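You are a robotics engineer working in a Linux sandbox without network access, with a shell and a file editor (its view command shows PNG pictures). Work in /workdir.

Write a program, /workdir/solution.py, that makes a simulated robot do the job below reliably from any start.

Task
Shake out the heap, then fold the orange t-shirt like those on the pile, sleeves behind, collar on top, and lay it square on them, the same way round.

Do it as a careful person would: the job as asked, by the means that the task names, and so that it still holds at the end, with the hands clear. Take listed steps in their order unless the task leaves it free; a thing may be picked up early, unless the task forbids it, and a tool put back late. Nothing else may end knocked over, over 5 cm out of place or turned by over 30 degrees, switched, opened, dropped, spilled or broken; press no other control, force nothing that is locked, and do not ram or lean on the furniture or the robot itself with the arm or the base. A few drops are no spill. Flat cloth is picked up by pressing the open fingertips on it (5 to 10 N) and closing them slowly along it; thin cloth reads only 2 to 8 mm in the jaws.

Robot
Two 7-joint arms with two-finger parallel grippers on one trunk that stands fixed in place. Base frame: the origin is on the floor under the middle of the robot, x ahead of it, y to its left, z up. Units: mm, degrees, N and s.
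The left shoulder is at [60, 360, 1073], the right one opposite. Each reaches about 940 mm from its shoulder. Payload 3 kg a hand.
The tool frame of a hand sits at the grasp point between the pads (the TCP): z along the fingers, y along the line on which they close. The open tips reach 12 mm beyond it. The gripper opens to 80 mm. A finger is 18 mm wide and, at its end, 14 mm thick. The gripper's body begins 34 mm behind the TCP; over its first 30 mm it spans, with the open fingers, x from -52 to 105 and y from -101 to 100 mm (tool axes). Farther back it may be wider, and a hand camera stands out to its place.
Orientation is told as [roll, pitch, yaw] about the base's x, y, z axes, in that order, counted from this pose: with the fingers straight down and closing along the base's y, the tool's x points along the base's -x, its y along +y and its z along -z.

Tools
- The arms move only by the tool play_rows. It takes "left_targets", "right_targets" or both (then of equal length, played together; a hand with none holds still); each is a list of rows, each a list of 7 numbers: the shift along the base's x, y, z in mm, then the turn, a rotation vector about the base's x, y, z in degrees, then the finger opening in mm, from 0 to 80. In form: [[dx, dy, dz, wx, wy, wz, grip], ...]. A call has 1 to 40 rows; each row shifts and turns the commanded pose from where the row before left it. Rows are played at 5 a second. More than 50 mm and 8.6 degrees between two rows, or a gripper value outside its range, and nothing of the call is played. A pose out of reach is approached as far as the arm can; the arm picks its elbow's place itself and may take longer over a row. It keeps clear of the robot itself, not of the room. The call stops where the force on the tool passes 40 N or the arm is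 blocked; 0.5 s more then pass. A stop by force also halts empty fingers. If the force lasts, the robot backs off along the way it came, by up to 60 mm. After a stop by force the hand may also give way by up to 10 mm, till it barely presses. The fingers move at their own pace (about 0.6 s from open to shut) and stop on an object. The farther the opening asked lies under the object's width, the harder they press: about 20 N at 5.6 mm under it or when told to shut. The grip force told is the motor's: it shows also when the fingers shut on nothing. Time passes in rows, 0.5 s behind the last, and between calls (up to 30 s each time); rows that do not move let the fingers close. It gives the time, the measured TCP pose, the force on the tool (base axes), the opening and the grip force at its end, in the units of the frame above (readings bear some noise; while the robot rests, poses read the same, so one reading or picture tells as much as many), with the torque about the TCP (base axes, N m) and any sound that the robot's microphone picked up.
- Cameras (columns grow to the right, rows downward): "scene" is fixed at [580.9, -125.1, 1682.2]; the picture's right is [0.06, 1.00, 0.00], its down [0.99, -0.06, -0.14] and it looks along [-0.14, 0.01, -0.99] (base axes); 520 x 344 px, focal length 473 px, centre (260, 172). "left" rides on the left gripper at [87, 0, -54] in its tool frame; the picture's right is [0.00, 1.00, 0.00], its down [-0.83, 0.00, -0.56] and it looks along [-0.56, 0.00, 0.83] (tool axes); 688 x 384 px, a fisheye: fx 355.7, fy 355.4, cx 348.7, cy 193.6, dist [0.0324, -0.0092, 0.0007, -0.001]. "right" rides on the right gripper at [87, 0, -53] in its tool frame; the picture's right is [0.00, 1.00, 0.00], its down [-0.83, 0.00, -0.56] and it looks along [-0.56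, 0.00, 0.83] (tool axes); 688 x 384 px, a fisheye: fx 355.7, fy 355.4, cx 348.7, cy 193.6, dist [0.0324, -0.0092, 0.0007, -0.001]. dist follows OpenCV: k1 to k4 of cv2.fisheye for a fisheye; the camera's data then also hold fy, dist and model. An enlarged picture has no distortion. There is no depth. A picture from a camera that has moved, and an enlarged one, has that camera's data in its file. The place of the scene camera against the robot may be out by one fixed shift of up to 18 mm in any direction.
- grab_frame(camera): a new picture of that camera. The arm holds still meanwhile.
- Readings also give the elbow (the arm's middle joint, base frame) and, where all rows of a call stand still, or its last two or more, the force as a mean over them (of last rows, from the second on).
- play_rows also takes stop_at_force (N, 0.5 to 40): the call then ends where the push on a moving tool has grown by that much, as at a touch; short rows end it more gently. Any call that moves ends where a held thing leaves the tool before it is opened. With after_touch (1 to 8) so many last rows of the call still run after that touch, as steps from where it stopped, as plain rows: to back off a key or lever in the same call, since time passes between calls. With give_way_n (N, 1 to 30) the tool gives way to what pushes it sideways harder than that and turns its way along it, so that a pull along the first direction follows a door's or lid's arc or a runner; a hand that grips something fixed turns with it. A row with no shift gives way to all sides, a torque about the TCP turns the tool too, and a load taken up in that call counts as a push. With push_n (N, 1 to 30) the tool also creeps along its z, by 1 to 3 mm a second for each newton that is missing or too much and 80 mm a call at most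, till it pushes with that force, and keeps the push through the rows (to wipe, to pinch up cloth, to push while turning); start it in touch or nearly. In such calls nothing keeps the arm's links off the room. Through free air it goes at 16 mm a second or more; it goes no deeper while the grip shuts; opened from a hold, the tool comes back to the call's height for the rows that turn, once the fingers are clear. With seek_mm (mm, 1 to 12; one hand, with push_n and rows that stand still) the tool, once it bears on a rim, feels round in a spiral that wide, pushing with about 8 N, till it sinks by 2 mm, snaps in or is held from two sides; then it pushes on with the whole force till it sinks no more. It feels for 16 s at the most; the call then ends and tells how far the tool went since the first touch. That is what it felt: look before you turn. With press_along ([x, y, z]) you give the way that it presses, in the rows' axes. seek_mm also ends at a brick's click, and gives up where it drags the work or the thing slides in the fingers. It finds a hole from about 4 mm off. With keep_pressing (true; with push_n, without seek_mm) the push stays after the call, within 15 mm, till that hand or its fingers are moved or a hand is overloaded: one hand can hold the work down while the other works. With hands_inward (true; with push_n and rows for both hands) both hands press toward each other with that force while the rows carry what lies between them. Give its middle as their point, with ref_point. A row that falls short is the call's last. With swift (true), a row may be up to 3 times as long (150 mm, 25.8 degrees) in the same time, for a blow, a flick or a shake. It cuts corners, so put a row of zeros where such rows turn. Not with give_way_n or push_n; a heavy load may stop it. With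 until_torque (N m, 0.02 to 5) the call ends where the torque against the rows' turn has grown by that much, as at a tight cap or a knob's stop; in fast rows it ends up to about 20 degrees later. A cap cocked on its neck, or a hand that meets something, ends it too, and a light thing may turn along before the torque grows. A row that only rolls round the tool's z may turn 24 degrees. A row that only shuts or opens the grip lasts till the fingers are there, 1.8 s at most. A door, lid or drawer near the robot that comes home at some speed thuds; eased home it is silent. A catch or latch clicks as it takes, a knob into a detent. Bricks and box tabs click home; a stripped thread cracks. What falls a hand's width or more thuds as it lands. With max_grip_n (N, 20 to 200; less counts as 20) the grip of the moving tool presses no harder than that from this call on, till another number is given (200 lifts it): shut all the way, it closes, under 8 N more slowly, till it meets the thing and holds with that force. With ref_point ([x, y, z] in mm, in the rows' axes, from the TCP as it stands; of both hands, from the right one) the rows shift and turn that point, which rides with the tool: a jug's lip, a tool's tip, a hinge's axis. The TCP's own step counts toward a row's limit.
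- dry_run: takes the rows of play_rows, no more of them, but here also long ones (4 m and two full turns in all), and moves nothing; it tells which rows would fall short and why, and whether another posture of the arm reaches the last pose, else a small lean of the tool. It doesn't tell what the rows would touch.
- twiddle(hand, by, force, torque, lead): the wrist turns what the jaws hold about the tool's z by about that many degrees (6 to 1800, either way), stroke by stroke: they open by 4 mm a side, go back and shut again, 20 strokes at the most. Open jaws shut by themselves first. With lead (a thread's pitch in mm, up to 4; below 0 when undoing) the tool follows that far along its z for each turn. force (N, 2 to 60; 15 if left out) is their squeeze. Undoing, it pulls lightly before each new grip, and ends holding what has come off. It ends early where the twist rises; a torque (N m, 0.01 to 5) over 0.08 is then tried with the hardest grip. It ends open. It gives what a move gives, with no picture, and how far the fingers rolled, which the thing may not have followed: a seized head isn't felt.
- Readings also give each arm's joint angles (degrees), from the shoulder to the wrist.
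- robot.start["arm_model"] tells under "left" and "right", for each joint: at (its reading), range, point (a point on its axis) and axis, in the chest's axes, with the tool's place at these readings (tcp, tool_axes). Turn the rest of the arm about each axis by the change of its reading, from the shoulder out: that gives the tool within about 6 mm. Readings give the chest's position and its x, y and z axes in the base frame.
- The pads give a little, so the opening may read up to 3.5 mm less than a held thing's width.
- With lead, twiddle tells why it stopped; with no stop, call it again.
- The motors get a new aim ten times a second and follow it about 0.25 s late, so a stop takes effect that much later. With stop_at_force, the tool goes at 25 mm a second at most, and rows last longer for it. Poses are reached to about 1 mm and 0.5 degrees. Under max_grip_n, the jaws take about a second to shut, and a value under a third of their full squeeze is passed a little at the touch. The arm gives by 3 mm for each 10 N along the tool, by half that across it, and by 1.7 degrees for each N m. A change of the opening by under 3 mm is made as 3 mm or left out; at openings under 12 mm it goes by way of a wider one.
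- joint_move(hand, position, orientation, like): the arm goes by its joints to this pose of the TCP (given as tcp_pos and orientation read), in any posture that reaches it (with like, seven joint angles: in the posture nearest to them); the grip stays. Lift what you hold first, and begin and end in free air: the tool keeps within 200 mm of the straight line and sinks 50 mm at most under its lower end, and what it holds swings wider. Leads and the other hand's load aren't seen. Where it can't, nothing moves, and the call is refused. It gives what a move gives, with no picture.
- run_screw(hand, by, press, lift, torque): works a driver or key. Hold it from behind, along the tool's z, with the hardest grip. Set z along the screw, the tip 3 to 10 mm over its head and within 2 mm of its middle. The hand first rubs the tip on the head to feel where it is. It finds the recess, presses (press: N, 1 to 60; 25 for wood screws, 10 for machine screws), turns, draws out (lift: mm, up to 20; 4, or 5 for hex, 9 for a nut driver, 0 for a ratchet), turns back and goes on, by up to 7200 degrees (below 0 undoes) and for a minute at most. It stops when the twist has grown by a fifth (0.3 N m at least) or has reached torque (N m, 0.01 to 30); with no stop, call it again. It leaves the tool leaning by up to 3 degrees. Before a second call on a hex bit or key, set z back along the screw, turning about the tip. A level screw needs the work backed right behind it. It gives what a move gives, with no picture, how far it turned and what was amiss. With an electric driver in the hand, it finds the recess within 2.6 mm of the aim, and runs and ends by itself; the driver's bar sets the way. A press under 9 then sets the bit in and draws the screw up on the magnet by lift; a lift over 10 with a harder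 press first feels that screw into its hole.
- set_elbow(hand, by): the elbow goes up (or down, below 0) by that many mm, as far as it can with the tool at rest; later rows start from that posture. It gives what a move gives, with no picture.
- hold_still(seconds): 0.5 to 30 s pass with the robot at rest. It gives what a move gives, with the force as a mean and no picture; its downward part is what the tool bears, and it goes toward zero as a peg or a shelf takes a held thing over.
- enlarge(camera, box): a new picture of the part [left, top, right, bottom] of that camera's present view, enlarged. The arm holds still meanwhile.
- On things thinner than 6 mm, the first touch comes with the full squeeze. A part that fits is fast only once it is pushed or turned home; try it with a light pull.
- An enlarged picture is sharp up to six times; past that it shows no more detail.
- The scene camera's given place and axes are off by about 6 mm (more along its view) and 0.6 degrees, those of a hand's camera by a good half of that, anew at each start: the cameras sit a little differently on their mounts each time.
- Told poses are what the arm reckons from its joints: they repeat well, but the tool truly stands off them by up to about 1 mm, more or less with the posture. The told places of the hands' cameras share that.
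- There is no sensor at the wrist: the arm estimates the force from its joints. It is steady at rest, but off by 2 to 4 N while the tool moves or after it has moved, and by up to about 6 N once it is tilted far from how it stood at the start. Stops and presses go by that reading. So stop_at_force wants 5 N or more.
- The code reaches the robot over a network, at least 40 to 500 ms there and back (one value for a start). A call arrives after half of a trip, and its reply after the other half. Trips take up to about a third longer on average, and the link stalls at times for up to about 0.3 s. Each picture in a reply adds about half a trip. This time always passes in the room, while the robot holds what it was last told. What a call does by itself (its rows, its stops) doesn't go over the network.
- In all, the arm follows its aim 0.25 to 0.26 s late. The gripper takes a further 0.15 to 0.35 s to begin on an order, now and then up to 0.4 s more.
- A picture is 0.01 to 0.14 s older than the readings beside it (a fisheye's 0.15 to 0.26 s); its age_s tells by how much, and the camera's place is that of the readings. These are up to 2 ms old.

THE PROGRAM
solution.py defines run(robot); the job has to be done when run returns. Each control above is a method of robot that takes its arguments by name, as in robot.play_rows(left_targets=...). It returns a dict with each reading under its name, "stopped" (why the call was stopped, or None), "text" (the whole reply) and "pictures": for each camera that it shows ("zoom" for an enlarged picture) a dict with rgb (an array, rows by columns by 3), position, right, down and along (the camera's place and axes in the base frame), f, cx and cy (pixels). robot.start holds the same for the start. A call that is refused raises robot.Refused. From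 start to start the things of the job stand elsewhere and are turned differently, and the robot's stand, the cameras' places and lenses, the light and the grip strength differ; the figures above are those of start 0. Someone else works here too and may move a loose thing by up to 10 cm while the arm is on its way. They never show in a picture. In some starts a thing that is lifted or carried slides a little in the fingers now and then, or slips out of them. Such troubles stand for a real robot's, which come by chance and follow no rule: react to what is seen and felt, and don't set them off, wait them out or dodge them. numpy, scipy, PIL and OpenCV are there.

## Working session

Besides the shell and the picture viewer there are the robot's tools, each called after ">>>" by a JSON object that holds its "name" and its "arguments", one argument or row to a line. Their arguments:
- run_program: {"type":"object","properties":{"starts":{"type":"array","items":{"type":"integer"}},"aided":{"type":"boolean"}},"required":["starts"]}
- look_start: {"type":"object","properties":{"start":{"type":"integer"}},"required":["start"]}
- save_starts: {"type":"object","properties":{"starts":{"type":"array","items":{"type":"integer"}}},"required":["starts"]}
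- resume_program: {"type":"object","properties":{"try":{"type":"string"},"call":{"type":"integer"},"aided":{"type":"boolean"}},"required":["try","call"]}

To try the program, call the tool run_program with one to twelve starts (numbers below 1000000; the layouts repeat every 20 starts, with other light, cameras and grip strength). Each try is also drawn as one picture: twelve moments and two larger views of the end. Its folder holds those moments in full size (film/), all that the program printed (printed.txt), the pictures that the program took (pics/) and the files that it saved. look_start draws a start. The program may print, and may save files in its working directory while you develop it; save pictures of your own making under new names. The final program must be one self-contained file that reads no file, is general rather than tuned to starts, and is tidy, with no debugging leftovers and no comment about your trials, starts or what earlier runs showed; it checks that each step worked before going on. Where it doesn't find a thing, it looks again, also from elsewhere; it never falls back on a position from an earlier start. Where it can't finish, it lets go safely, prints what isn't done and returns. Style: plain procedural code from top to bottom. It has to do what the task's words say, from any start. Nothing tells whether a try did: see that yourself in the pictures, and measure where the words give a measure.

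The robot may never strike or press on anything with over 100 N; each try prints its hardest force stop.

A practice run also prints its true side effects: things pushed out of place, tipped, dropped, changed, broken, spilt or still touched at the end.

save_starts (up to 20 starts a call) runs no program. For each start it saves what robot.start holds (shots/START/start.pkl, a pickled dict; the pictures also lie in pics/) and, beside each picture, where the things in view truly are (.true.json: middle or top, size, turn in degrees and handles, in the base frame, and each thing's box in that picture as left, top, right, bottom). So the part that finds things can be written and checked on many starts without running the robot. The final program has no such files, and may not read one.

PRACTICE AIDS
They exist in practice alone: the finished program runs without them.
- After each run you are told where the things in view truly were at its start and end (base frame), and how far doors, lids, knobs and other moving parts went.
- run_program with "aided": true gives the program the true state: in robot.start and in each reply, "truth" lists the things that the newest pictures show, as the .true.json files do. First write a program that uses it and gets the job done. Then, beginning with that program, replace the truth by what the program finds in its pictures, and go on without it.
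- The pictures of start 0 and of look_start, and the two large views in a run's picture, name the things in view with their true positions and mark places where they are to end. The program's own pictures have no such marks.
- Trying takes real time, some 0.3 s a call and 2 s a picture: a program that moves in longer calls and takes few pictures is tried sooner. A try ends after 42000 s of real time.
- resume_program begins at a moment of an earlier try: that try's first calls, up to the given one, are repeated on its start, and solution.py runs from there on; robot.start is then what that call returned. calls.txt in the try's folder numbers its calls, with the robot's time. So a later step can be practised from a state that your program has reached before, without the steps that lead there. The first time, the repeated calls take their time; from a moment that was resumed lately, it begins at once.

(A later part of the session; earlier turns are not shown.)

```bash
cd /workdir; sed -n 1,420p dev/final.py
```

```text
"""Shakes out the orange t-shirt, folds it like those on the pile and lays it on them.

The folds are made by hanging the shirt from both hands and laying it down again:
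first its sides go under, which leaves a strip, then the strip is laid double on the pile.
Where the right hand cannot reach over the pile, the pile is slid nearer and pushed back afterwards.
Units are mm, degrees, N and s.
"""
import cv2
import numpy as np
from scipy.ndimage import binary_fill_holes
from scipy.optimize import minimize
from scipy.spatial.transform import Rotation

SIDE = {'left': 1.0, 'right': -1.0}
OTHER = {'left': 'right', 'right': 'left'}

# Plan views: cell [i, j] shows the table at x = CORNER[0] + i * CELL, y = CORNER[1] + j * CELL.
CELL = 2.0
CORNER = np.array([340.0, -490.0])
CELLS = (330, 590)

# The flat shirt: u across it from its middle, v along it from the hem.
HALF_OUTLINE = [(160, 0), (160, 240), (195, 227), (253, 314), (140, 386), (54, 432), (30, 420)]
OUTLINE = np.array(HALF_OUTLINE + [(-u, v) for u, v in HALF_OUTLINE[::-1]], float)
HEM_CORNER, SHOULDER, SLEEVE_TIP, PRINT = np.array([(160, 0), (128, 392), (253, 314), (0, 272)], float)
LENGTH = 432.0

# The folds. Cloth rolls round a fold, so the lines lie a little outside the edges that they give.
WIDTH = 182.0
FOLD = np.array([105.0, 405.0])  # u of the side fold that is held, and v where it meets the shoulder
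FAR_FOLD = (108.0, 96.0)  # u of the other side fold, at the shoulder and at the hem
CREASE = 208.0  # v of the fold across

# The hands.
TIP = 12.0  # from the TCP to the fingertips
SWIFT = 90.0  # length of a row with empty hands
NOD = 15.0  # inward lean that keeps the wrists apart when the hands work side by side
ROLL = (15.0, 15.0, 0.0)  # further inward lean that keeps the side folds shut while the strip hangs
PITCH = {'left': 8.0, 'right': 28.0}  # forward lean over the pile

MIDDLE = np.array([630.0, -90.0])  # of the area where both hands work
LAST_ROUND = 750.0  # no new round is begun after this time
TIME_LIMIT = 1150.0

rig = {}
hands = {'left': {}, 'right': {}}


class Setback(Exception):
    """A step did not work; the text says which."""


def vec(*values):
    return np.array(values, float)


def unit(v):
    return v / max(np.linalg.norm(v), 1e-9)


def distance(a, b):
    return np.linalg.norm(a - b, axis=-1)


def heading(degrees):
    return vec(np.cos(np.radians(degrees)), np.sin(np.radians(degrees)))


def bearing(v):
    return float(np.degrees(np.arctan2(v[1], v[0])))


def across(v):
    return vec(-v[1], v[0])


def wrap(degrees, period=360.0, middle=0.0):
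    return (degrees - middle + period / 2) % period - period / 2 + middle


# ---------------------------------------------------------------- reading pictures

def plan_view(picture, height):
    """A hand camera's picture as seen from straight above, for things at that height, and which cells it covers."""
    i, j = np.indices(CELLS)
    rays = np.dstack([CORNER[0] + i * CELL, CORNER[1] + j * CELL, np.full(CELLS, height)]) - picture['position']
    x, y, z = (rays @ np.array(picture[axis]) for axis in ('right', 'down', 'along'))
    radius = np.hypot(x, y) + 1e-9
    angle = np.arctan2(radius, z)
    scale = angle * (1 + sum(k * angle ** (2 * n + 2) for n, k in enumerate(picture['dist']))) / radius
    column = (picture['cx'] + picture['f'] * x * scale).astype(np.float32)
    row = (picture['cy'] + picture['fy'] * y * scale).astype(np.float32)
    rgb = picture['rgb']
    covered = (z > 0) & (column > 0) & (row > 0) & (column < rgb.shape[1] - 1) & (row < rgb.shape[0] - 1)
    return cv2.remap(rgb, column, row, cv2.INTER_LINEAR).astype(np.float32), covered


def tints(plan, covered):
    """Log ratios red/green and green/blue, each counted from the bare wood's."""
    logs = np.log(cv2.GaussianBlur(plan, (0, 0), 0.8) + 6)
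    red, yellow = logs[..., 0] - logs[..., 1], logs[..., 1] - logs[..., 2]
    warm = covered & (red > 0.04) & (yellow > 0.12) & (plan[..., 0] > 70)
    if warm.sum() < 500:
        raise Setback('the table is not in view')
    wood = warm & (red < np.percentile(red[warm], 25) + 0.1)
    return [(layer - np.median(layer[wood])) * covered for layer in (red, yellow)]


def places(mask):
    return np.argwhere(mask) * CELL + CORNER


def area_of(mask):
    return mask.sum() * CELL ** 2


def shrunk(mask, cells):
    return cv2.erode(mask.astype(np.uint8), np.ones((2 * cells + 1,) * 2, np.uint8)) > 0


def hull_of(mask):
    canvas = np.zeros(CELLS, np.uint8)
    if mask.any():
        cv2.fillConvexPoly(canvas, cv2.convexHull(np.argwhere(mask)[:, ::-1].copy()), 1)
    return canvas > 0


def largest_patch(mask):
    mask = cv2.morphologyEx(mask.astype(np.uint8), cv2.MORPH_OPEN, np.ones((3, 3), np.uint8))
    count, labels, stats, _ = cv2.connectedComponentsWithStats(mask)
    if count < 2:
        return np.zeros(mask.shape, bool)
    return binary_fill_holes(labels == 1 + np.argmax(stats[1:, cv2.CC_STAT_AREA]))


def box_of(mask, along):
    """Middle, lengthwise direction (the one nearest to along), length and width of the mask's box."""
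    points = places(mask).astype(np.float32)
    turn = wrap(cv2.minAreaRect(points)[2], 90, bearing(along))
    axes = np.array([heading(turn), across(heading(turn))])
    low, high = np.percentile(points @ axes.T, [0.3, 99.7], axis=0)
    return (low + high) / 2 @ axes, axes[0], *(high - low + 3)


def end_of(mask, start, outward, within=400):
    """Where a line from the start leaves the mask."""
    offsets = places(mask) - start
    ahead = (offsets @ outward)[np.abs(offsets @ across(outward)) < 4]
    return start + outward * ahead[ahead < within].max(initial=0)


def tip_toward(mask, score, radius=45):
    """The point of the mask that scores highest, the more pointed the better, and the way into the cloth from it."""
    points = places(mask)
    crowded = cv2.GaussianBlur(mask.astype(np.float32), (0, 0), 24 / CELL)[mask]
    tip = points[np.argmax(score(points) - 150 * crowded)]
    return tip, unit(points[distance(points, tip) < radius].mean(0) - tip)


def find_shirt(picture, height):
    """The cells that the orange shirt covers, those of its print, and how bright each cell is."""
    plan, covered = plan_view(picture, height)
    red, yellow = tints(plan, covered)
    mask = largest_patch((red > 0.15) & (yellow > -0.1) & (plan[..., 0] > 40))
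    if area_of(mask) < 8000:
        raise Setback('the orange shirt is not in view')
    return {'mask': mask, 'print': shrunk(mask, 4) & covered & (red < 0.08), 'light': np.log(plan[..., 0] + 6)}


def find_pile(picture, height):
    """Middle, collar direction, length and width of the blue shirt on top of the pile."""
    plan, covered = plan_view(picture, height)
    red, yellow = tints(plan, covered)
    table = hull_of(largest_patch(covered & (np.abs(red) < 0.12) & (np.abs(yellow) < 0.25)))
    blue = table & (red < -0.35) & (yellow < -0.45)
    mask = largest_patch(blue)
    printed = shrunk(mask & ~blue, 1)
    if area_of(mask) < 25000 or printed.sum() < 30:
        raise Setback('the pile is not in view')
    return box_of(mask, places(mask).mean(0) - places(printed).mean(0))


def measure_fold(shirt, collar):
    """Box of a strip or a folded shirt, how well it fills it, where its print lies in it and how wrinkled it is."""
    mask = shirt['mask']
    middle, collar, length, width = box_of(mask, collar)
    shown = area_of(shirt['print']) > 1500
    printed = (places(shirt['print']).mean(0) - middle) @ np.array([collar, across(collar)]).T if shown else vec(np.inf, np.inf)
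    plain = shrunk(mask, 5) & shrunk(~hull_of(shirt['print']), 4)
    plain[plain] = (places(plain) - middle) @ collar < length / 2 - 65
    weight = plain.astype(np.float32)
    fine, coarse = (cv2.GaussianBlur(shirt['light'] * weight, (0, 0), blur)[plain] / cv2.GaussianBlur(weight, (0, 0), blur)[plain]
                    for blur in (1.5, 8))
    return {'middle': middle, 'collar': collar, 'length': length, 'width': width, 'fill': area_of(mask) / (length * width),
            'print': printed, 'wrinkles': 100 * np.std(fine - coarse) if plain.any() else np.inf}


# ---------------------------------------------------------------- how the shirt lies
# A lie is (x, y, turn, fold direction, fold offset): the flat shirt, folded over once at most, set on the table.

def cut(polygon, normal, offset):
    """The part of the polygon where point @ normal <= offset."""
    depth = polygon @ normal - offset
    kept = []
    for k in range(len(polygon)):
        if (depth[k - 1] < 0) != (depth[k] < 0):
            kept.append(polygon[k] + (polygon[k - 1] - polygon[k]) * depth[k] / (depth[k] - depth[k - 1]))
        if depth[k] < 0:
            kept.append(polygon[k])
    return np.array(kept).reshape(-1, 2)


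def flat_lie(spot, turn):
    return vec(*spot, turn, 0, 400)


def on_table(lie, points):
    """Where points of the flat shirt are in that lie."""
    along, normal = heading(lie[2]), heading(lie[3])
    beyond = np.maximum(points @ normal - lie[4], 0)
    folded = points - np.multiply.outer(2 * beyond - np.minimum(beyond, 8), normal)
    return lie[:2] + (folded - (0, 260)) @ np.array([along, across(along)])


def silhouette(lie):
    canvas = np.zeros(CELLS, np.uint8)
    normal = heading(lie[3])
    for piece in (cut(OUTLINE, normal, lie[4]), cut(OUTLINE, -normal, -lie[4])):
        if len(piece) > 2:
            cells = (on_table(lie, piece) - CORNER) / CELL
            cv2.fillPoly(canvas, [np.int32(cells[:, ::-1] * 16)], 1, shift=4)
    return canvas


def lies_around(mask):
    """Lies that cover about as much as the mask and have the same middle."""
    middle = places(mask).mean(0)
    folds = [(0, 400)] + [(way, 230 * heading(way)[1] + out) for way in range(0, 360, 15) for out in (10, 45, 80, 120, 160)]
    lies = []
    for way, offset in folds:
        shape = silhouette(vec(670, 100, 0, way, offset)) > 0
        if abs(shape.sum() / mask.sum() - 1.04) < 0.12 or offset == 400:
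            u, v = places(shape).mean(0) - (670, 100)
            lies += [vec(*(middle - u * heading(turn) - v * heading(turn + 90)), turn, way, offset) for turn in range(0, 360, 10)]
    return lies


def fit_lie(mask):
    """The lie whose silhouette matches the mask best, and the share of the area that it leaves unmatched."""
    seen, cells = mask.astype(np.uint8), mask.sum()

    def misfit(lie):
        return cv2.countNonZero(cv2.bitwise_xor(silhouette(lie), seen)) / cells

    results = []
    for lie in sorted(lies_around(mask), key=misfit)[:8]:
        for size in (1.0, 0.4):
            simplex = np.vstack([lie, lie + size * np.diag([20, 20, 6, 6, 20])])
            lie = minimize(misfit, lie, method='Nelder-Mead', options={'initial_simplex': simplex, 'maxfev': 220}).x
        results.append((lie, misfit(lie)))
    return min(results, key=lambda result: result[1])


def match_part(mask, lie, side, window):
    """Shifts and turns a flat lie till its outline within the window (u from, u to, v from, v to) follows the mask's.

    Gives that lie and how far the two outlines lie apart on average."""
    u, v = np.meshgrid(np.arange(window[0], window[1], CELL) * side, np.arange(window[2], window[3], CELL))
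    points = np.c_[u.ravel(), v.ravel()]
    shape = np.zeros(u.shape, np.uint8)
    cv2.fillPoly(shape, [np.int32((OUTLINE - window[::2]) / CELL * 16)], 255, shift=4)
    border = np.count_nonzero(cv2.Canny(shape, 50, 100))
    pivot, seen = points.mean(0), mask.astype(np.float32)
    anchor = on_table(flat_lie(lie[:2], lie[2]), pivot)

    def moved(change):
        turn = lie[2] + change[2]
        return flat_lie(anchor + change[:2] - on_table(flat_lie((0, 0), turn), pivot), turn)

    def apart(change):
        cells = ((on_table(moved(change), points) - CORNER) / CELL).astype(np.float32).reshape(*u.shape, 2)
        return np.abs(cv2.remap(seen, cells[..., 1], cells[..., 0], cv2.INTER_LINEAR) - shape / 255).sum() * CELL / border

    simplex = np.vstack([np.zeros(3), np.diag([12, 12, 5])])
    best = minimize(apart, np.zeros(3), method='Nelder-Mead', options={'initial_simplex': simplex, 'xatol': 0.3, 'fatol': 0.02})
    return moved(best.x), best.fun


def fold_line(mask, lie, side):
    """Where one side's fold meets the shoulder and the hem, and how unsure that is: under 1 if that side lies flat."""
    whole, apart = match_part(mask, lie, side, (-70, 290, -40, 470))
    top, top_apart = match_part(mask, whole, side, (-70, 170, 350, 470))
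    hem, hem_apart = match_part(mask, whole, side, (50, 200, -40, 130))
    ends = on_table(top, FOLD * (side, 1)), on_table(hem, FOLD * (side, 0))
    return ends, max(apart / 11, top_apart / 2.8, hem_apart / 3.3, (FOLD[1] - distance(*ends)) / 38, abs(top[2] - hem[2]) / 15)


def lies_free(lie, point):
    """Whether no distant part of the shirt lies on or under this point of it."""
    normal = heading(lie[3])
    beyond = point @ normal - lie[4]
    twin = point - 2 * beyond * normal
    return abs(beyond) < 45 or cv2.pointPolygonTest(OUTLINE.astype(np.float32), tuple(map(float, twin)), True) < -15


def front_is_up(shirt, lie):
    """Whether the part of the shirt that is not folded over lies front up, going by the print."""
    shows = (distance(places(shirt['print']), on_table(lie, PRINT)) < 75).sum() > 6
    return shows != (PRINT @ heading(lie[3]) > lie[4])


# ---------------------------------------------------------------- moving
# A pose is (x, y, z, yaw, lean x, lean y): fingers down, turned by yaw, their tips leaning that way.
# A waypoint is (pose, finger opening), with None to keep the opening.

def tool(pose):
    return Rotation.from_rotvec([pose[5], -pose[4], 0], degrees=True) * Rotation.from_euler('z', pose[3], degrees=True)


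def from_shoulder(name, position):
    return position[:3] - vec(60, SIDE[name] * 360, 1073)


def note(reply):
    """Keeps the readings of a reply."""
    for name, hand in hands.items():
        if name + '_tcp_pos' in reply:
            position, orientation = vec(*reply[name + '_tcp_pos']), list(reply[name + '_orientation'])
            turn = Rotation.from_euler('xyz', orientation, degrees=True)
            fingers = turn.apply([0, 0, -1])
            lean = unit(fingers[:2]) * np.degrees(np.arccos(min(-fingers[2], 1)))
            yaw = bearing((tool(vec(0, 0, 0, 0, *lean)).inv() * turn).apply([1, 0, 0]))
            yaw = wrap(yaw, 360, bearing(from_shoulder(name, position)) - SIDE[name] * 45)
            hand.update(pose=vec(*position, yaw, *lean), orientation=orientation,
                        gap=reply[name + '_finger_gap'], joints=reply[name + '_joint angles'])
    rig['clock'] = reply.get('clock', rig['clock'])
    return reply


def call(control, **arguments):
    try:
        return note(getattr(rig['robot'], control)(**arguments))
    except rig['robot'].Refused as refusal:
        raise Setback('%s was refused: %s' % (control, refusal))


def spot_of(name):
    return hands[name]['pose'][:2]


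def yaw_of(name):
    return hands[name]['pose'][3]


def span():
    return distance(spot_of('left'), spot_of('right'))


def swing_to(direction):
    """By how much the line from the right hand to the left has to turn to point that way."""
    return wrap(direction - bearing(spot_of('left') - spot_of('right')))


def within_arm(name, pose):
    """The pose, with the fingertips leaning outward by as much more as the arm needs to reach it with ease."""
    out = from_shoulder(name, pose)
    leans = pose[4:] + np.outer(np.arange(0, 51), unit(out[:2]))
    angle = np.radians(np.linalg.norm(leans, axis=1))
    along = np.c_[np.radians(leans) * np.sinc(angle / np.pi)[:, None], -np.cos(angle)] @ out
    stretch = np.hypot(along - 207, np.sqrt(out @ out - along ** 2) - 88)  # from the shoulder to the wrist
    body_height = pose[2] + 34 * np.cos(angle) - 108 * np.sin(angle) - rig['table']
    stretch[1:][body_height[1:] < 5] = np.inf
    return vec(*pose[:4], *leans[np.argmax(stretch <= max(stretch.min(), 698))])


def at(name, spot, height, yaw=None, grip=None, lean=(0.0, 0.0)):
    """A waypoint with the fingertips at that height over a spot of the table."""
    yaw = yaw_of(name) if yaw is None else yaw
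    return within_arm(name, vec(*spot, rig['table'] + TIP + height, yaw, *(lean + rig['nod'] * heading(yaw)))), grip


def raised(name, by):
    return hands[name]['pose'] + (0, 0, by, 0, 0, 0), None


def parked(name):
    return at(name, (680, SIDE[name] * 440), 330, yaw=0.0, grip=80.0)


def viewpoint(name):
    return vec(525, SIDE[name] * 70, rig['table'] + 560, 0, -13, 0), 80.0


def play(rows, **options):
    """Plays equally many rows with each hand that is given some."""
    for first in range(0, max(map(len, rows.values())), 40):
        part = {name: [[float(x) for x in row] for row in rows[name][first:first + 40]] for name in rows}
        reply = call('play_rows', **{name + '_targets': part[name] for name in part}, **options)
        for name in part:
            hands[name]['grip'] = part[name][-1][6]
        if reply['stopped']:
            raise Setback('a move was stopped: %s' % reply['stopped'])


def glide(*stops, step=48.0, **options):
    """Goes through the stops in straight lines. A stop gives each moving hand its waypoint."""
    now = {name: (hand['pose'], hand['grip']) for name, hand in hands.items() if any(name in stop for stop in stops)}
    rows = {name: [] for name in now}
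    swift = step > 50
    for stop in stops:
        moves = [stop[name][0] - now[name][0] for name in stop]
        count = int(max(max(np.linalg.norm(m[:3]) / step, np.linalg.norm(m[3:]) / (14 if swift else 7.6)) for m in moves)) + 1
        for name in now:
            pose, grip = stop.get(name, now[name])
            grip = now[name][1] if grip is None else grip
            poses = np.linspace(now[name][0], pose, count + 1)
            rows[name] += [[*(b - a)[:3], *(tool(b) * tool(a).inv()).as_rotvec(degrees=True), grip] for a, b in zip(poses, poses[1:])]
            rows[name] += [[0] * 6 + [grip]] * swift
            now[name] = pose, grip
    play(rows, **options, **({'swift': True} if swift else {}))
```

```bash
cd /workdir; sed -n 420,941p dev/final.py
```

```text
    play(rows, **options, **({'swift': True} if swift else {}))
    if any(distance(hands[name]['pose'][:3], now[name][0][:3]) > 35 for name in now):
        raise Setback('a hand did not get where it was to go')


def stand_by(stop):
    """Takes the empty hands to the given waypoints or out of the way, and sets an arm right whose elbow has wandered."""
    rig['nod'] = 0.0
    glide({name: stop.get(name) or parked(name) for name in hands}, step=SWIFT)
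    for name, hand in hands.items():
        if abs(hand['joints'][2]) > 45:
            azimuth = bearing(from_shoulder(name, hand['pose']))
            like = [-SIDE[name] * azimuth, 15, 0, hand['joints'][3], 0, hand['joints'][5], SIDE[name] * (yaw_of(name) - azimuth)]
            try:
                call('joint_move', hand=name, position=hand['pose'][:3].tolist(), orientation=hand['orientation'], like=like)
            except Setback:
                continue
    call('hold_still', seconds=0.5)


def picture_from(name):
    return call('grab_frame', camera=name)['pictures'][name]


def view_from_above(name):
    stand_by({name: viewpoint(name)})
    return picture_from(name)


def view_near(spot):
    """A closer picture of a spot on the left side of the table."""
    stand_by({'left': (vec(np.clip(spot[0] + 10, 480, 615), np.clip(spot[1] - 10, 150, 600), rig['table'] + 420, 0, -30, 0), 80.0)})
    return picture_from('left')


def look(height):
    """The shirt on the table, by the right hand's camera or else by the left's."""
    try:
        return find_shirt(view_from_above('right'), rig['table'] + height)
    except Setback:
        return find_shirt(view_from_above('left'), rig['table'] + height)


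def feel(name, spot, highest, lowest):
    """Lowers a hand over a spot till its fingertips touch, and gives the height over the table of what they met."""
    above = {name: at(name, spot, highest, 0.0, 80.0)}
    glide({name: at(name, spot, 250, 0.0, 80.0)}, above, step=SWIFT)
    try:
        glide({name: at(name, spot, lowest)}, step=20, stop_at_force=6)
    except Setback:
        height = hands[name]['pose'][2] - TIP - 2 - rig['table']
        glide(above)
        return height
    raise Setback('the %s hand felt nothing beneath it' % name)


# ---------------------------------------------------------------- handling cloth
# A grasp is (tip, inward): a point of the shirt's outline and the way into the cloth from it.

def holds(name):
    return hands[name]['grip'] == 0 and hands[name]['gap'] > 0.8


def check_hold(names):
    for name in names:
        if not holds(name):
            raise Setback('the %s hand holds no cloth' % name)


def touch_down(name, spot, yaw, level):
    """The pose just over the cloth at a spot, with both fingertips as level as the reach allows."""
    pose = at(name, spot, level + 15, yaw)[0]
    needed = np.linalg.norm(pose[4:])
    if needed and not rig['nod']:
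        outward = pose[4:] / needed
        sideways = heading(wrap(yaw, 180, bearing(outward)))
        nod = sideways * min(needed / max(sideways @ outward, 0.1), 14)
        pose[4:] = nod + max(needed - nod @ outward, 0) * outward
    return pose


def press_and_close(grasps, yaws, inset, gap, force, level):
    """Presses the open fingertips on the cloth, closes them slowly along it and lifts a little."""
    down = {name: (touch_down(name, tip + inset * inward, wrap(bearing(inward), 180, yaws[name]), level), gap)
            for name, (tip, inward) in grasps.items()}
    if any(distance(down[name][0][:2], spot_of(name)) > 40 for name in down):
        glide({name: (down[name][0] + (0, 0, 100, 0, 0, 0), gap) for name in down}, step=48 if rig['nod'] else SWIFT)
    glide(down)
    openings = np.r_[np.linspace(gap, 0, int(gap / 5.5) + 1), 0, 0]
    try:
        play({name: [[*(inward * (-1) ** k), 0, 0, 0, 0, opening] for k, opening in enumerate(openings)]
              for name, (tip, inward) in grasps.items()}, push_n=force)
    except Setback:
        play({name: [[0] * 7] * 2 for name in grasps})
    play({name: [[0, 0, 8, 0, 0, 0, 0], [0, 0, 10, 0, 0, 0, 0]] for name in grasps})
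    for name in grasps:
        hands[name].update(inset=inset, ridge=gap / 2 - 4)  # ridge: the cloth gathered from each side


def pinch(grasps, inset, gap, swing=0.0, yaws=None, level=0.0, thickness=0.8):
    """Picks up cloth, again and deeper with a hand that has less than that thickness between its fingers.

    The hands are set so that they can turn by swing afterwards."""
    if len(grasps) == 2 and not yaws and distance(grasps['left'][0], grasps['right'][0]) < 280:
        raise Setback('there is no room for both hands')
    yaws = yaws or {name: -SIDE[name] * 50 - swing / 2 for name in grasps}
    press_and_close(grasps, yaws, inset, gap, 10 if level else 7, level)
    for deeper, force in ((4, 9), (12, 10)):
        missed = {name: grasps[name] for name in grasps if hands[name]['gap'] <= thickness}
        gap = min(gap + 20, 80.0)
        if missed:
            play({name: [[0, 0, 5, 0, 0, 0, gap]] * 3 for name in missed})
            press_and_close(missed, yaws, inset + deeper, gap, force, level)
    check_hold(grasps)


def shake(names):
    there_and_back = [[35, 0, -60, 0, 0, 0, 0], [-35, 0, 60, 0, 0, 0, 0]]
    play({name: there_and_back * 2 + [[0] * 7] * 3 for name in names}, swift=True)
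    check_hold(names)


def let_go(names, gap=40.0):
    glide(*[{name: (within_arm(name, raised(name, up)[0]), gap) for name in names} for up in (0, 10, 35, 125)])


def carry_to_middle(names):
    shift = MIDDLE - np.mean([spot_of(name) for name in names], axis=0)
    glide(*[{name: at(name, spot_of(name) + share * shift, height) for name in names} for share, height in ((0, 450), (1, 450), (1, 90))])


def set_down():
    """Lays whatever the hands hold on the table and leaves them open above it."""
    holding = [name for name in hands if holds(name)]
    empty = [name for name in hands if name not in holding]
    low = [name for name in empty if hands[name]['grip'] == 0 or hands[name]['pose'][2] < rig['table'] + 200]
    if low:
        let_go(low)
    if empty:
        glide({name: parked(name) for name in empty})
    if holding and max(hands[name]['pose'][2] for name in holding) > rig['table'] + 45:
        carry_to_middle(holding)
    if holding:
        let_go(holding)


def recover(setback):
    """Tells what went wrong and frees the hands."""
    print('%.0f s: %s' % (rig['clock'], setback))
    for attempt in (set_down, set_down, lambda: let_go(hands)):
        try:
            return attempt()
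        except Setback:
            continue


# ---------------------------------------------------------------- shaking out

def shake_out(mask, aim):
    """Takes the shirt by two opposite ends, shakes it and lays it down. The first end is the one that scores highest by aim."""
    def score(points):
        too_far = np.maximum(distance(points, vec(60, -360)) - 780, 0)
        too_near = np.maximum(430 - points[:, 0], 0) + np.maximum(-470 - points[:, 1], 0)
        return aim(points) - 3 * (too_far + too_near)

    tip, inward = tip_toward(mask, score)
    for long_enough in (445, 425, 400, 380):
        # Hung from one end and drawn out on the table, the shirt shows its far end.
        pinch({'right': (tip, inward)}, 22.0, 44.0)
        glide({'right': at('right', spot_of('right'), 250)}, {'right': at('right', (470, 190), 570, yaw=0.0)})
        shake(['right'])
        glide({'right': at('right', (770, -425), 45), 'left': viewpoint('left')})
        check_hold(['right'])
        mask = find_shirt(picture_from('left'), rig['table'] + 8)['mask']
        tip, inward = tip_toward(mask, lambda points: distance(points, spot_of('right')))
        if distance(tip, spot_of('right')) > long_enough:
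            break
        let_go(['right'])
        glide({'left': parked('left'), 'right': at('right', (spot_of('right') + tip) / 2, 170)}, step=SWIFT)
    else:
        raise Setback('the shirt does not hang out to its full length')
    pinch({'left': (tip, inward)}, 22.0, 44.0, swing=-25)
    half = span() / 2 + 5
    yaws = {name: yaw_of(name) + swing_to(90) for name in hands}

    def pair(x, height, slack=0.0):
        return {name: at(name, (x, SIDE[name] * (half - slack) - 20), height, yaws[name]) for name in hands}

    glide({name: at(name, spot_of(name), 150) for name in hands}, pair(700, 420))
    shake(hands)
    glide(pair(850, 370), pair(850, 330), pair(470, 30), pair(440, 10, 4))
    check_hold(hands)
    let_go(hands)


def side_grasps(mask, lie, side, hem, shoulder):
    """Grasps near two points of one side, at the hem and at the shoulder, set on the outline as it is seen."""
    corner = on_table(lie, hem * (side, 1))
    outward = unit(corner - on_table(lie, (hem + (-40, 40)) * (side, 1)))
    hem_grasp = tip_toward(mask, lambda points: (points - corner) @ outward - 0.4 * distance(points, corner), 40)
    top = on_table(lie, shoulder * (side, 1))
    upward = unit(top - on_table(lie, shoulder * (side, 1) - (0, 20)))
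    edge = end_of(mask, top - 60 * upward, upward, 100)
    if distance(edge, top) < 35 or (edge - top) @ upward < 0:
        top = edge
    shoulder_hand = 'left' if top[1] > hem_grasp[0][1] else 'right'
    return {OTHER[shoulder_hand]: hem_grasp, shoulder_hand: (top, -upward)}, shoulder_hand


def lay_flat(shirt, lie, side, hem=HEM_CORNER, shoulder=SHOULDER):
    """Hangs the shirt from one side, shakes it and lays it down front up."""
    grasps, shoulder_hand = side_grasps(shirt['mask'], lie, side, hem, shoulder)
    away = side * SIDE[shoulder_hand] * (1 if front_is_up(shirt, lie) else -1)
    pinch(grasps, 23.0, 58.0, swing=wrap(90 - bearing(grasps['left'][0] - grasps['right'][0])))
    swing, half = swing_to(90), np.clip(span() + 12, 345, 390) / 2
    hanging = shoulder[0] + SLEEVE_TIP[0] - 18
    yaws = {name: yaw_of(name) + swing for name in hands}
    middle = (spot_of('left') + spot_of('right')) / 2

    def pair(x, height):
        return {name: at(name, (x, SIDE[name] * half - 35), height, yaws[name]) for name in hands}

    first, last = (375, 845) if away > 0 else (890, 440)
    glide({name: at(name, middle + SIDE[name] * span() / 2 * heading(90 - swing / 2), 220, yaws[name] - swing / 2) for name in hands},
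          pair(630 - away * 130, hanging + 70))
    shake(hands)
    glide(pair(first, hanging + 40), pair(last - away * 60, 45), pair(last, 14))
    check_hold(hands)
    let_go(hands)


# ---------------------------------------------------------------- folding the sides under

def fold_sides(ends, side):
    """Hangs the shirt from the line between the ends and lays it down with both sides underneath. Gives its collar's way."""
    collar = unit(ends[0] - ends[1])
    collar_hand = 'left' if collar[1] > 0 else 'right'
    sense = SIDE[collar_hand]
    goal = heading(sense * 60)
    pinch({collar_hand: (ends[0], -collar), OTHER[collar_hand]: (ends[1], collar)}, 24.0, 72.0, swing=wrap(bearing(goal) - bearing(collar)))
    half = max(span() + 6, FOLD[1] - sum(hand['inset'] for hand in hands.values())) / 2
    yaws = {name: yaw_of(name) + swing_to(bearing(sense * goal)) for name in hands}
    forward = side * across(goal)
    edge = MIDDLE + (5 - 15 * forward[0], -5) - 10 * goal - (WIDTH / 2 - 8) * forward

    def path(name):
        """Forward till the far side lies on the table, then back over it."""
        held = FOLD[0] - hands[name]['ridge']
        hanging, top = held + SLEEVE_TIP[0], held + FAR_FOLD[name != collar_hand]
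        first = 2 * top - hanging - 15
        steps = (first, hanging + 70), (first, hanging + 25), (top + 25, top - 16), (top - 15, top - 16), (25, 26), (0, 14)
        return [at(name, edge + ahead * forward + SIDE[name] * sense * half * goal, height, yaws[name]) for ahead, height in steps]

    stops = [{'left': left, 'right': right} for left, right in zip(path('left'), path('right'))]
    glide({name: at(name, spot_of(name) + 60 * side * across(collar), 200) for name in hands}, stops[0])
    shake(hands)
    glide(*stops[1:], step=36)
    check_hold(hands)
    let_go(hands, 30.0)
    return goal


def strip_is_neat(strip, rejected):
    """The more strips have been rejected, the less is asked of the next."""
    return (strip['length'] > 410 and abs(strip['width'] - WIDTH - 5) < 16 + 3 * rejected and strip['fill'] > 0.944 - 0.007 * rejected
            and abs(strip['print'][1]) < 15 + rejected and strip['wrinkles'] < 2.6 + 0.25 * rejected)


def open_strip(shirt, strip):
    """Lays a strip flat again, holding it by one long edge."""
    middle, collar, length = strip['middle'], strip['collar'], strip['length']
    side = -np.sign(collar[1])
    outward = -side * across(collar)
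    hem, shoulder = (distance(end_of(shirt['mask'], start, outward), start) for start in (middle - 190 * collar, middle + 160 * collar))
    lie = flat_lie(middle + (260 - length / 2) * collar, bearing(collar) - 90)
    lay_flat(shirt, lie, side, vec(hem, 0), vec(shoulder - 22, 412))


def work_on(shirt, lays, failures):
    """Does the next thing that brings the shirt nearer to a strip; lays is how often it was laid flat since it was shaken out.

    Gives the new count, and the collar's way if the sides are now folded."""
    mask = shirt['mask']
    lie, misfit = fit_lie(mask)
    spread = misfit < 0.24 and failures < 2
    if spread and lays and front_is_up(shirt, lie):
        (line, doubt), side = min([(fold_line(mask, lie, side), side) for side in (1, -1)], key=lambda found: found[0][1])
        if doubt < 0.9 + 0.1 * lays:
            return lays, fold_sides(line, side)
    ends = {side: (on_table(lie, HEM_CORNER * (side, 1)), on_table(lie, SHOULDER * (side, 1))) for side in (1, -1)}
    hems = [side for side in ends if spread and lies_free(lie, vec(145 * side, 15))]
    sides = [side for side in hems if lies_free(lie, vec(128 * side, 368)) and distance(*ends[side]) > 285]
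    if sides and lays < 4:
        if lays:
            side = min(sides, key=lambda side: fold_line(mask, lie, side)[1])
        else:
            side = max(sides, key=lambda side: abs(ends[side][0][1] - ends[side][1][1]) + distance(*ends[side]))
        lay_flat(shirt, lie, side)
        return lays + 1, None
    if hems:
        corner = min((ends[side][0] for side in hems), key=lambda spot: spot[1])
        shake_out(mask, lambda points: -0.5 * distance(points, corner))
    else:
        middle = places(mask).mean(0) + 40 * min(failures, 2) * heading(140 * failures)
        shake_out(mask, lambda points: 0.3 * distance(points, middle))
    return 0, None


def make_strip():
    """Shakes the shirt out and folds its sides under till that is neat. Gives the shirt as seen and the strip's measures."""
    collar, lays, rejected, failures = None, 0, 0, 0
    while failures < 7 and rig['clock'] < TIME_LIMIT:
        try:
            shirt = look(8 if collar is None else 12)
            strip = None if collar is None else measure_fold(shirt, collar)
            collar = None
            if strip and strip_is_neat(strip, rejected):
                return shirt, strip
            if strip and strip['length'] > 385 and strip['width'] < 260:
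                rejected, lays = rejected + 1, 1
                open_strip(shirt, strip)
            else:
                lays, collar = work_on(shirt, lays, failures)
            failures = 0
        except Setback as setback:
            failures += 1
            recover(setback)
    raise Setback('its sides could not be folded neatly')


# ---------------------------------------------------------------- the pile
# A place of the pile is (x, y, direction of the collar).

def locate_pile(spot):
    """Looks for the pile at a spot, then all along the left side of the table, and notes its place and size."""
    for view in (spot, (480, 560), (615, 560), (480, 220), (615, 220)):
        try:
            middle, collar, *size = find_pile(view_near(view), rig['table'] + rig['pile'] - 6)
            if distance(middle, vec(*view[:2])) > 110:
                middle, collar, *size = find_pile(view_near(middle), rig['table'] + rig['pile'] - 6)
        except Setback:
            continue
        rig.update(place=vec(*middle, bearing(collar)), size=vec(*size))
        return rig['place']
    raise Setback('the pile was not found')


def within_reach(pile):
    """The nearest place to the pile's right where both hands can lay the shirt on it."""
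    turn = pile[2] - np.clip(pile[2] - 5, 0, 25)
    spots = pile[:2] + np.outer(np.arange(0, 300, 5), heading((pile[2] + turn) / 2 - 110))
    right_hand = spots + 115 * heading(turn) - 60 * heading(turn + 90)
    return vec(*spots[np.argmax(distance(right_hand, vec(60, -360)) < 885)], turn)


def slide_pile(pile, goal, lean):
    """Pushes the pile sideways with both fingertips of the left hand; leaning, the hand stays clear of a shirt on top."""
    way, shift = heading(pile[2]), (goal - pile)[:2]
    side = -np.sign(shift @ across(way))
    slip = 0.25 * (shift @ heading((pile[2] + goal[2]) / 2))
    aside = np.clip(-94 * unit(shift) @ way, -30, 30)

    def stop(share, off, height):
        x, y, turn = pile + share * (goal - pile)
        outward = side * heading(turn + 90)
        yaw = wrap(bearing(outward), 360, -90) if lean else wrap(bearing(outward), 180, -20)
        spot = (x, y) + (aside + share * slip) * heading(turn) + (rig['size'][1] / 2 + 12 + lean / 15 + off) * outward
        return {'left': at('left', spot, height, yaw, 80.0, -lean * outward)}

    glide(stop(0, 45, 190), stop(0, 30, 60))
    glide(stop(0, 30, 9), stop_at_force=15)
    glide(*[stop(share, 0, 9 + 7 * share) for share in np.linspace(0, 1, 5)], step=22)
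    glide(stop(1, 30, 18), stop(1, 45, 190))


def draw_pile_near():
    """Finds the pile, feels how high it is and slides it to where both hands reach over it."""
    pile = locate_pile(rig.get('place', (600, 420)))
    rig['pile'] = feel('left', pile[:2], 110, 5)
    pile = locate_pile(pile)
    rig.setdefault('home', pile)
    for _ in range(4):
        goal = within_reach(pile)
        if distance(goal[:2], pile[:2]) < 22:
            return pile
        slide_pile(pile, goal, 0)
        pile = locate_pile(goal)
    raise Setback('the pile could not be slid within reach')


def push_pile_home():
    """Pushes the pile back to where it lay, with whatever lies on it."""
    home = rig.get('home')
    for attempt in range(4):
        if home is None or distance(rig['place'][:2], home[:2]) < (28 if attempt else 12):
            return
        if attempt == 3 or unit((home - rig['place'])[:2]) @ heading(rig['place'][2] + 90) < 0.5:
            break
        try:
            slide_pile(rig['place'], home, 45)
        except Setback as setback:
            recover(setback)
        picture = view_near(home)
        try:
            middle, collar = find_pile(picture, rig['table'] + rig['pile'] - 6)[:2]
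        except Setback:
            middle, collar = box_of(find_shirt(picture, rig['table'] + rig['pile'] + 18)['mask'], heading(home[2]))[:2]
        rig['place'] = vec(*middle, bearing(collar))
    if distance(rig['place'][:2], home[:2]) > 40:
        raise Setback('the pile is not back in its place')


def clear_pile():
    """Moves the shirt back to the middle of the table if it lies on or by the pile."""
    for attempt in range(5):
        points = places(look(20)['mask'])
        if distance(points, rig['place'][:2]).min() > 150:
            return locate_pile(rig['place'])
        try:
            points = places(shrunk(find_shirt(view_near(points.mean(0)), rig['table'] + rig['pile'])['mask'], 12))
            spot = min(points, key=lambda point: distance(point, rig['place'][:2] + 15 * attempt * heading(140 * attempt)), default=rig['place'][:2])
            pinch({'left': (spot, heading(-50))}, 0.0, 70.0, level=rig['pile'] + 5)
            carry_to_middle(['left'])
            let_go(['left'])
        except Setback as setback:
            recover(setback)
    raise Setback('the shirt could not be taken off the pile')


# ---------------------------------------------------------------- folding in half

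def fold_in_half(mask, strip, pile):
    """Lifts the strip by the middle of both its edges and lays it double on the pile, collar on top."""
    collar, way = strip['collar'], heading(pile[2])
    crease = strip['middle'] + (CREASE - strip['length'] / 2) * collar
    outward = {name: SIDE[name] * across(collar) for name in hands}
    grasps = {name: (end_of(mask, crease, outward[name]), -outward[name]) for name in hands}
    yaws = {name: bearing(collar) - SIDE[name] * 90 for name in hands}
    rig['nod'] = NOD
    glide({name: at(name, grasps[name][0] + 90 * outward[name], 200, yaws[name], 44.0) for name in hands})
    pinch(grasps, 27.0, 64.0, yaws=yaws, thickness=5.7)  # both layers, or the side folds would open
    half, crease = span() / 2 + 2, (spot_of('left') + spot_of('right')) / 2
    swing = wrap(pile[2] - bearing(collar))

    def lifted(share):
        """That share of the turn toward the pile's direction is made."""
        return {name: at(name, crease + SIDE[name] * half * heading(bearing(collar) + 90 + share * swing), 200 + 110 * min(3 * share, 1),
                         yaws[name] + share * swing, lean=ROLL[0] * heading(yaws[name] + share * swing)) for name in hands}

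    def draped(share, lift=0.0):
        """That share of the cloth still hangs, the rest lies on the pile."""
        stop = {}
        late = max(1 - share / 0.5, 0)
        for name, hand in hands.items():
            hanging = share * (LENGTH - CREASE - 4 - hand['ridge'])
            spot = pile[:2] + (1.03 * hanging + hand['ridge'] - 111) * way + SIDE[name] * (half + late * ROLL[2]) * across(way)
            lean = PITCH[name] * way + (ROLL[0] + late * (ROLL[1] - ROLL[0])) * heading(yaws[name] + swing)
            stop[name] = at(name, spot, rig['pile'] + lift + np.hypot(hanging, 18), yaws[name] + swing, lean=lean)
        return stop

    glide(*[lifted(share) for share in np.linspace(0, 1, 4)], step=35)
    glide(draped(1, 45), step=40)
    call('hold_still', seconds=1.2)
    check_hold(hands)
    glide(*[draped(share) for share in np.linspace(1, 0, 9)], step=34)
    check_hold(hands)
    let_go(hands, 34.0)
    glide({name: at(name, spot_of(name) + SIDE[name] * 110 * heading(65), 260) for name in hands})


def flaws_on_pile():
    """What is amiss with the folded shirt, held against the pile's place and size."""
    pile, way = rig['place'], heading(rig['place'][2])
    fold = measure_fold(find_shirt(view_near(pile), rig['table'] + rig['pile'] + 18), way)
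    excess = vec(fold['length'], fold['width']) - rig['size']
    offset = (fold['middle'] - pile[:2]) @ np.array([way, across(way)]).T
    checks = {'its size is not that of the pile': np.abs(excess).max() < 25,
              'its edges are not over those of the pile': (np.abs(offset) + np.abs(excess) / 2).max() < 24,
              'it lies askew': abs(wrap(bearing(fold['collar']) - pile[2])) < 7,
              'it is not square': fold['fill'] > 0.9,
              'it is not smooth': fold['wrinkles'] < 3.3,
              'its collar is not in the middle on top': fold['print'][0] < -10 and abs(fold['print'][1]) < 18}
    return [flaw for flaw, passed in checks.items() if not passed]


def lay_on_pile(shirt, strip):
    """Folds the strip onto the pile and gives what is amiss then."""
    try:
        fold_in_half(shirt['mask'], strip, draw_pile_near())
        return flaws_on_pile()
    except Setback as setback:
        recover(setback)
        return ['it is not folded onto the pile']


def run(robot):
    rig.clear()
    rig.update(robot=robot, clock=0.0, nod=0.0, table=740.0, pile=40.0)  # both heights are rough till they are felt
    note(robot.start)
    for hand in hands.values():
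        hand['grip'] = 80.0
    flaws = ['it is not folded']
    try:
        rig['table'] += min(feel('right', (600, -380), 110, -80), feel('left', (600, 170), 110, -80))
        while flaws and rig['clock'] < LAST_ROUND:
            if 'home' in rig:
                print('%.0f s: folding again, since %s' % (rig['clock'], ' and '.join(flaws)))
                clear_pile()
                flaws = ['it is not folded']
                push_pile_home()
            flaws = lay_on_pile(*make_strip())
    except Setback as setback:
        flaws.append(str(setback))
        recover(setback)
    try:
        push_pile_home()
        flaws = flaws or flaws_on_pile()
        stand_by({})
    except Setback as setback:
        flaws.append(str(setback))
        recover(setback)
    print('Not done with the shirt: %s.' % '; '.join(flaws) if flaws else 'The shirt lies folded on the pile.')
```

```bash
cd /workdir; cat dev/z_dev.py; cat dev/e11.py; cat dev/build.sh; cat dev/fl.py; cat dev/cal.py; cat dev/vp.py
```

```text
# ---------------------------------------------------------------- dev
import pickle, time, traceback, sys
DEV = {'n': 0, 't0': time.time(), 'truth': {}, 'tag': 'start', 'round': 0}
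STARTS = {0: [627, 122, 1006], 1: [618, 158, 1015], 2: [581, 116, 1105], 3: [679, 44, 1062], 4: [407, 55, 1051], 5: [478, 78, 1003], 6: [664, 152, 1054], 7: [561, 141, 1084], 8: [522, 151, 1047], 9: [581, 108, 1013], 10: [534, 130, 1033], 11: [478, 81, 1011], 12: [526, 98, 1112], 13: [678, 135, 1110], 14: [629, 152, 1067], 15: [407, 56, 1072], 16: [536, 118, 1042], 17: [596, 154, 1105], 18: [630, 117, 1096], 19: [538, 139, 1008]}

def fmt(x):
    if isinstance(x, (np.ndarray, list, tuple)):
        return '[' + ','.join(fmt(y) for y in x) + ']'
    if isinstance(x, (float, np.floating)):
        return '%.3f' % x if 0 < abs(x) < 1 else ('%.1f' % x if abs(x) < 100 else '%.0f' % x)
    return str(x)

def real():
    return time.time() - DEV['t0']

def log(*a):
    with open('log.txt', 'a') as f:
        f.write('%4.0f %5.1f ' % (real(), rig.get('clock', 0)) + ' '.join(fmt(x) for x in a) + '\n')

def hook(name, before=None, after=None):
    f = globals()[name]
    def g(*a, **k):
        if before: before(*a, **k)
        r = f(*a, **k)
        if after:
            q = after(r, *a, **k)
            if q is not None: return q
        return r
    globals()[name] = g

def noted(reply, *a):
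    global LAST_ROUND, TIME_LIMIT
    DEV['last'] = reply
    for t in reply.get('truth') or []:
        DEV['truth'][t['name'][:5] + ('_top' if t['name'].startswith('folded') and t['centre'][2] > 765 else '')] = t
    if real() > DEV['no_round']: LAST_ROUND = 0
    if real() > DEV['no_step']: TIME_LIMIT = 0
hook('note', after=noted)

_play = play
def play(rows, **options):
    f = sys._getframe(1); who = []
    while f and len(who) < 3 and f.f_code.co_name != 'run':
        if f.f_code.co_name != 'g': who.append(f.f_code.co_name)
        f = f.f_back
    want = {n: hands[n]['pose'][:3] + np.sum(np.array(rows[n], float)[:, :3], 0) for n in rows}
    try:
        _play(rows, **options)
    except Setback as e:
        if 'feel' not in who: log('   STOP', '<'.join(who), str(e), *[(n[0], hands[n]['pose'][:3]) for n in rows])
        raise
    r = DEV['last']
    log('   ', '<'.join(who), *['%s %s miss %.0f gap %.1f F %s J %s' % (n[0].upper(), fmt(hands[n]['pose'][:3]), np.linalg.norm(want[n] - hands[n]['pose'][:3]), hands[n]['gap'], fmt(np.round(r[n + '_wrist_force']).astype(int)), fmt(np.round(r[n + '_joint angles']).astype(int))) for n in rows])

def save(p, tag):
    DEV['n'] += 1
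    pickle.dump((p, dict(DEV['truth'])), open('%02d_%s.pkl' % (DEV['n'], tag), 'wb'))
    t = DEV['truth'].get('small', {})
    log('pic', DEV['n'], tag, *[t.get(k) for k in ('own_corners', 'neck', 'lies_open', 'top_z')])

def peek(tag, cams):
    for c in cams:
        save(note(rig['robot'].grab_frame(camera=c))['pictures'][c], tag + '_' + c)

def stage(tag, then=None):
    def before(*a, **k):
        DEV['tag'] = tag; log('STAGE', tag)
    def after(*a, **k):
        if then: DEV['tag'] = then
    return dict(before=before, after=after)

def truth_pile():
    P = DEV['truth'].get('folde_top')
    return P and vec(*P['centre'][:2], P['yaw'] + 90)

def measured(m, shirt, collar):
    t = DEV['truth'].get('small')
    frame = np.array([m['collar'], across(m['collar'])])
    log('strip' if m['length'] > 300 else 'packet', np.round(m['middle']).astype(int), round(bearing(m['collar'])), 'L,W', round(m['length']), round(m['width']), 'fill', m['fill'], 'wr', m['wrinkles'], 'boat', np.round(m['print']), 'top', t and t['top_z'])
    if t: log('true', 'neck', np.round((vec(*t['neck'][:2]) - m['middle']) @ frame.T).astype(int), np.round((np.array(t['own_corners'])[:, :2] - m['middle']) @ frame.T).astype(int))
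    if m['length'] < 300 and t:
        P = truth_pile(); w = heading(P[2])
        log('on', np.round((m['middle'] - P[:2]) @ np.array([w, across(w)]).T).astype(int), round(bearing(m['collar']) - P[2]), 'pile', P)

hook('picture_from', after=lambda p, name: save(p, DEV['tag']))
hook('press_and_close', after=lambda r, grasps, yaws, inset, gap, force, level: log('PINCH', DEV['tag'], inset, gap, force, *[(n[0], hands[n]['gap']) for n in grasps]))
hook('recover', before=lambda s: log('SETBACK', str(s)))
hook('feel', after=lambda r, *a: log('felt', r))
hook('fit_lie', after=lambda r, m: log('lie', *r))
hook('fold_line', after=lambda r, m, l, s: log('line', s, r[1]))
hook('locate_pile', after=lambda r, s: log('located', r, rig['size'], truth_pile()))
hook('measure_fold', after=measured)
hook('strip_is_neat', after=lambda r, *a: log('neat', r))
hook('shake_out', **stage('heap', 'spread'))
hook('lay_flat', **stage('side', 'spread'))
hook('open_strip', **stage('relay', 'spread'))
hook('fold_sides', **stage('sides', 'strip'))
hook('draw_pile_near', **stage('pile'))
hook('fold_in_half', **stage('half', 'placed'))
hook('clear_pile', **stage('off'))
hook('push_pile_home', **stage('back', 'end'))
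hook('push_pile_home', after=lambda r: log('home', rig.get('home'), rig.get('place'), truth_pile()))

def judged(flaws):
    log('flaws', flaws)
    if DEV['tag'] == 'placed':
        pile = rig['place']
        glide({'left': (vec(*(pile[:2] - (110, 150)), 960, 35, 8, 6), 80.0)}, step=SWIFT)
        peek('slant', ['left'])
        if real() < DEV['redo']: return flaws + ['dev']
hook('flaws_on_pile', after=judged)

def new_round():
    DEV['round'] += 1
    variant(DEV['v'], DEV['round'] - 1)
hook('make_strip', before=new_round)

_run = run
def run(robot):
    p = np.array(robot.start['left_tcp_pos'])
    DEV['v'] = min(STARTS, key=lambda k: np.linalg.norm(p - STARTS[k]))
    try:
        _run(robot)
    except Exception:
        log('END', traceback.format_exc()[-900:])
        print('CRASH', traceback.format_exc()[-400:])

ORDER = [0, 2, 3, 9, 1, 17, 13, 5, 7, 11, 12, 14, 4, 10, 6, 18, 8, 15, 16, 19]
DEV.update(redo=4300, no_round=5200, no_step=7600)
def variant(v, r):
    global ROLL
    ROLL = [(15.0, 15.0, 0.0), (15.0, 3.0, 3.0), (11.0, 7.0, 2.0)][(ORDER.index(v) + r) % 3]
    log('variant', ROLL)
cd /workdir/dev; cat final.py z_dev.py $1 > ../solution.py
"""flow: python3 dev/fl.py run [starts]"""
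import sys,re,glob
run=sys.argv[1]
ks=sys.argv[2:] or sorted((d.split('start')[1] for d in glob.glob(f'/workdir/runs/{run}_start*')),key=int)
for k in ks:
    out=[]
    for l in open(f'/workdir/runs/{run}_start{k}/log.txt'):
        m=re.match(r'\s*(\d+)\s+([\d.]+) (.*)',l)
        if not m: continue
        t=m.group(3); w=t.split(); c=int(float(m.group(2)))
        if w[0]=='STAGE' and w[1] not in('back','half','pile'): out.append(w[1].upper()+':%d'%c)
        elif w[0]=='pic' and w[2] in('spread','strip'): out.append('#%s(%s)'%(w[1],w[-2][:4]))
        elif w[0]=='pic' and w[2]=='heap': out.append('r')
        elif w[0]=='lie': out.append('m'+w[2][:4])
        elif w[0]=='line': out.append('d'+w[2][:4])
        elif w[0] in('strip','packet'): out.append('{%s %s}'%(w[0][0],' '.join(w[4:]).replace('.0','')))
        elif w[0]=='on': out.append('on'+w[1]+w[2])
        elif w[0]=='variant': out.append('V'+w[1].replace('.0',''))
        elif w[0]=='felt': out.append('f'+w[1])
        elif w[0]=='PINCH' and w[1] in('half','off'): out.append('P'+''.join(w[5:]))
        elif w[0] in('SETBACK','STOP'): out.append(' '.join(w[:2])[:40])
    print('==',k,' '.join(out))
import glob,pickle,re,sys,numpy as np,cv2
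G={}; exec(open('/workdir/dev/final.py').read(),G); globals().update({k:v for k,v in G.items() if not k.startswith('__')})
for run in sys.argv[1:]:
  for d in sorted(glob.glob(f'/workdir/runs/{run}_start*')):
    L=open(d+'/log.txt').read().split('\n'); kind='lay'; far=''
    for i,l in enumerate(L):
        if 'STAGE relay' in l: kind='rel0'
        elif re.search('STAGE side$',l): kind='relay' if kind=='rel0' else 'lay'
        if ' variant ' in l and run=='015': far=l.split()[-1]
        if 'PINCH sides' in l: gaps=re.findall(r',([\d.]+)\]',l)
        if 'glide<fold_sides' in l and ' R [' in l: H=[np.array(eval(x))[:2] for x in re.findall(r'[LR] (\[[^\]]*\])',l)]
        m=re.search(r' pic (\d+) strip',l)
        if m:
            p,T=pickle.load(open(f'{d}/{int(m.group(1)):02d}_strip.pkl','rb')); t=T['small']
            s=find_shirt(p,750); neck=np.array(t['neck'][:2]); f=measure_fold(s,neck-places(s['mask']).mean(0))
            c=f['collar']; o=across(c); mid=f['middle']
            if (np.mean(H,0)-mid)@o<0: o=-o      # toward held edge
            ed=lambda a:[(end_of(s['mask'],mid+a*c,q)-mid)@q for q in (o,-o)]
            e1,e2,e3=ed(165),ed(60),ed(-195)
            n=(neck-mid)@o
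            hull=places(hull_of(s['print']))
            low=hull[(hull-mid)@c<np.percentile((hull-mid)@c,25)] if len(hull) else np.zeros((1,2))
            b=(np.percentile((low-mid)@o,[1,99])).mean()
            hc=sorted((np.array(t['own_corners'])[:2,:2]-mid)@o)[::-1]; sl=sorted((np.array(t['own_corners'])[2:,:2]-mid)@o)[::-1]
            print(d.split('/')[-1].replace('_start','/').ljust(6),m.group(1).rjust(2),kind.ljust(5),'hd%+3.0f'%bearing(c),'away' if o[0]>0 else 'near','u collar %3.0f %3.0f  boat %3.0f %3.0f  hemW %3.0f flaps %3.0f %3.0f'%(e1[0]-n,e1[1]+n,e2[0]-b,e2[1]+b,sum(e3),e3[0]-hc[0],e3[1]+hc[1]),'hand',np.round([e2[0]-(h-mid)@o for h in (H if c[1]>0 else H[::-1])]).astype(int),'g',*(gaps if len(gaps)<2 else gaps),'top',int(t['top_z']),'fill %.3f wr %.1f'%(f['fill'],f['wrinkles']),far)
import sys,glob; sys.path.insert(0,'/workdir/dev')
from vw import *
T=[]
for f in sorted(glob.glob('/workdir/runs/%s_start*/*_placed.pkl'%sys.argv[1])):
    p,t=load(f); P=t['folde_top']; c=np.array(P['centre'][:2]); 
    im=plan_view(p,796)[0].astype(np.uint8)[...,::-1].copy()
    w=heading(P['yaw']+90)
    cv2.polylines(im,[np.int32(((np.array([c+a*106*w+b*88*across(w) for a,b in((1,1),(1,-1),(-1,-1),(-1,1))])-CORNER)/CELL)[:,::-1]*16)],True,(255,255,255),1,cv2.LINE_AA,shift=4)
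    i,j=((c-CORNER)/CELL); M=cv2.getRotationMatrix2D((float(j),float(i)),180-(P['yaw']+90),2); M[:,2]+=np.array([160-j,160-i])
    im=cv2.warpAffine(im,M,(320,320)); cv2.putText(im,f.split('start')[1][:5],(3,14),0,0.5,(0,0,0),1); T.append(im)
    s=sorted(g for g in glob.glob(os.path.dirname(f)+'/*_slant_left.pkl') if g>f)
    if s: T.append(cv2.resize(load(s[0])[0]['rgb'][40:360,200:520,::-1],(320,320))[::-1,::-1].copy())
mont(T,'/tmp/m.png',6,320)
```

```bash
cd /workdir; python3 dev/vp.py 016; grep -h STOP runs/016_start*/log.txt | cut -c1-230 | head -40
```

```text
1178  83.0    STOP press_and_close<pinch<lay_flat a move was stopped: stopped in row 11 (left hand): the force on the tool passed its limit at 51 N (the readings are from after the stop); the commanded pose is now the measured one
5943 401.6    STOP glide<lay_flat<work_on a move was stopped: stopped in row 10 (left hand): the held thing left the tool; the commanded pose is now the measured one [l,[522,129,1140]] [r,[527,-200,1141]]
5394 357.8    STOP glide<slide_pile<push_pile_home a move was stopped: stopped in row 8 (left hand): the force on the tool passed its limit at 40 N (the readings are from after the stop); the commanded pose is now the measured one
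```

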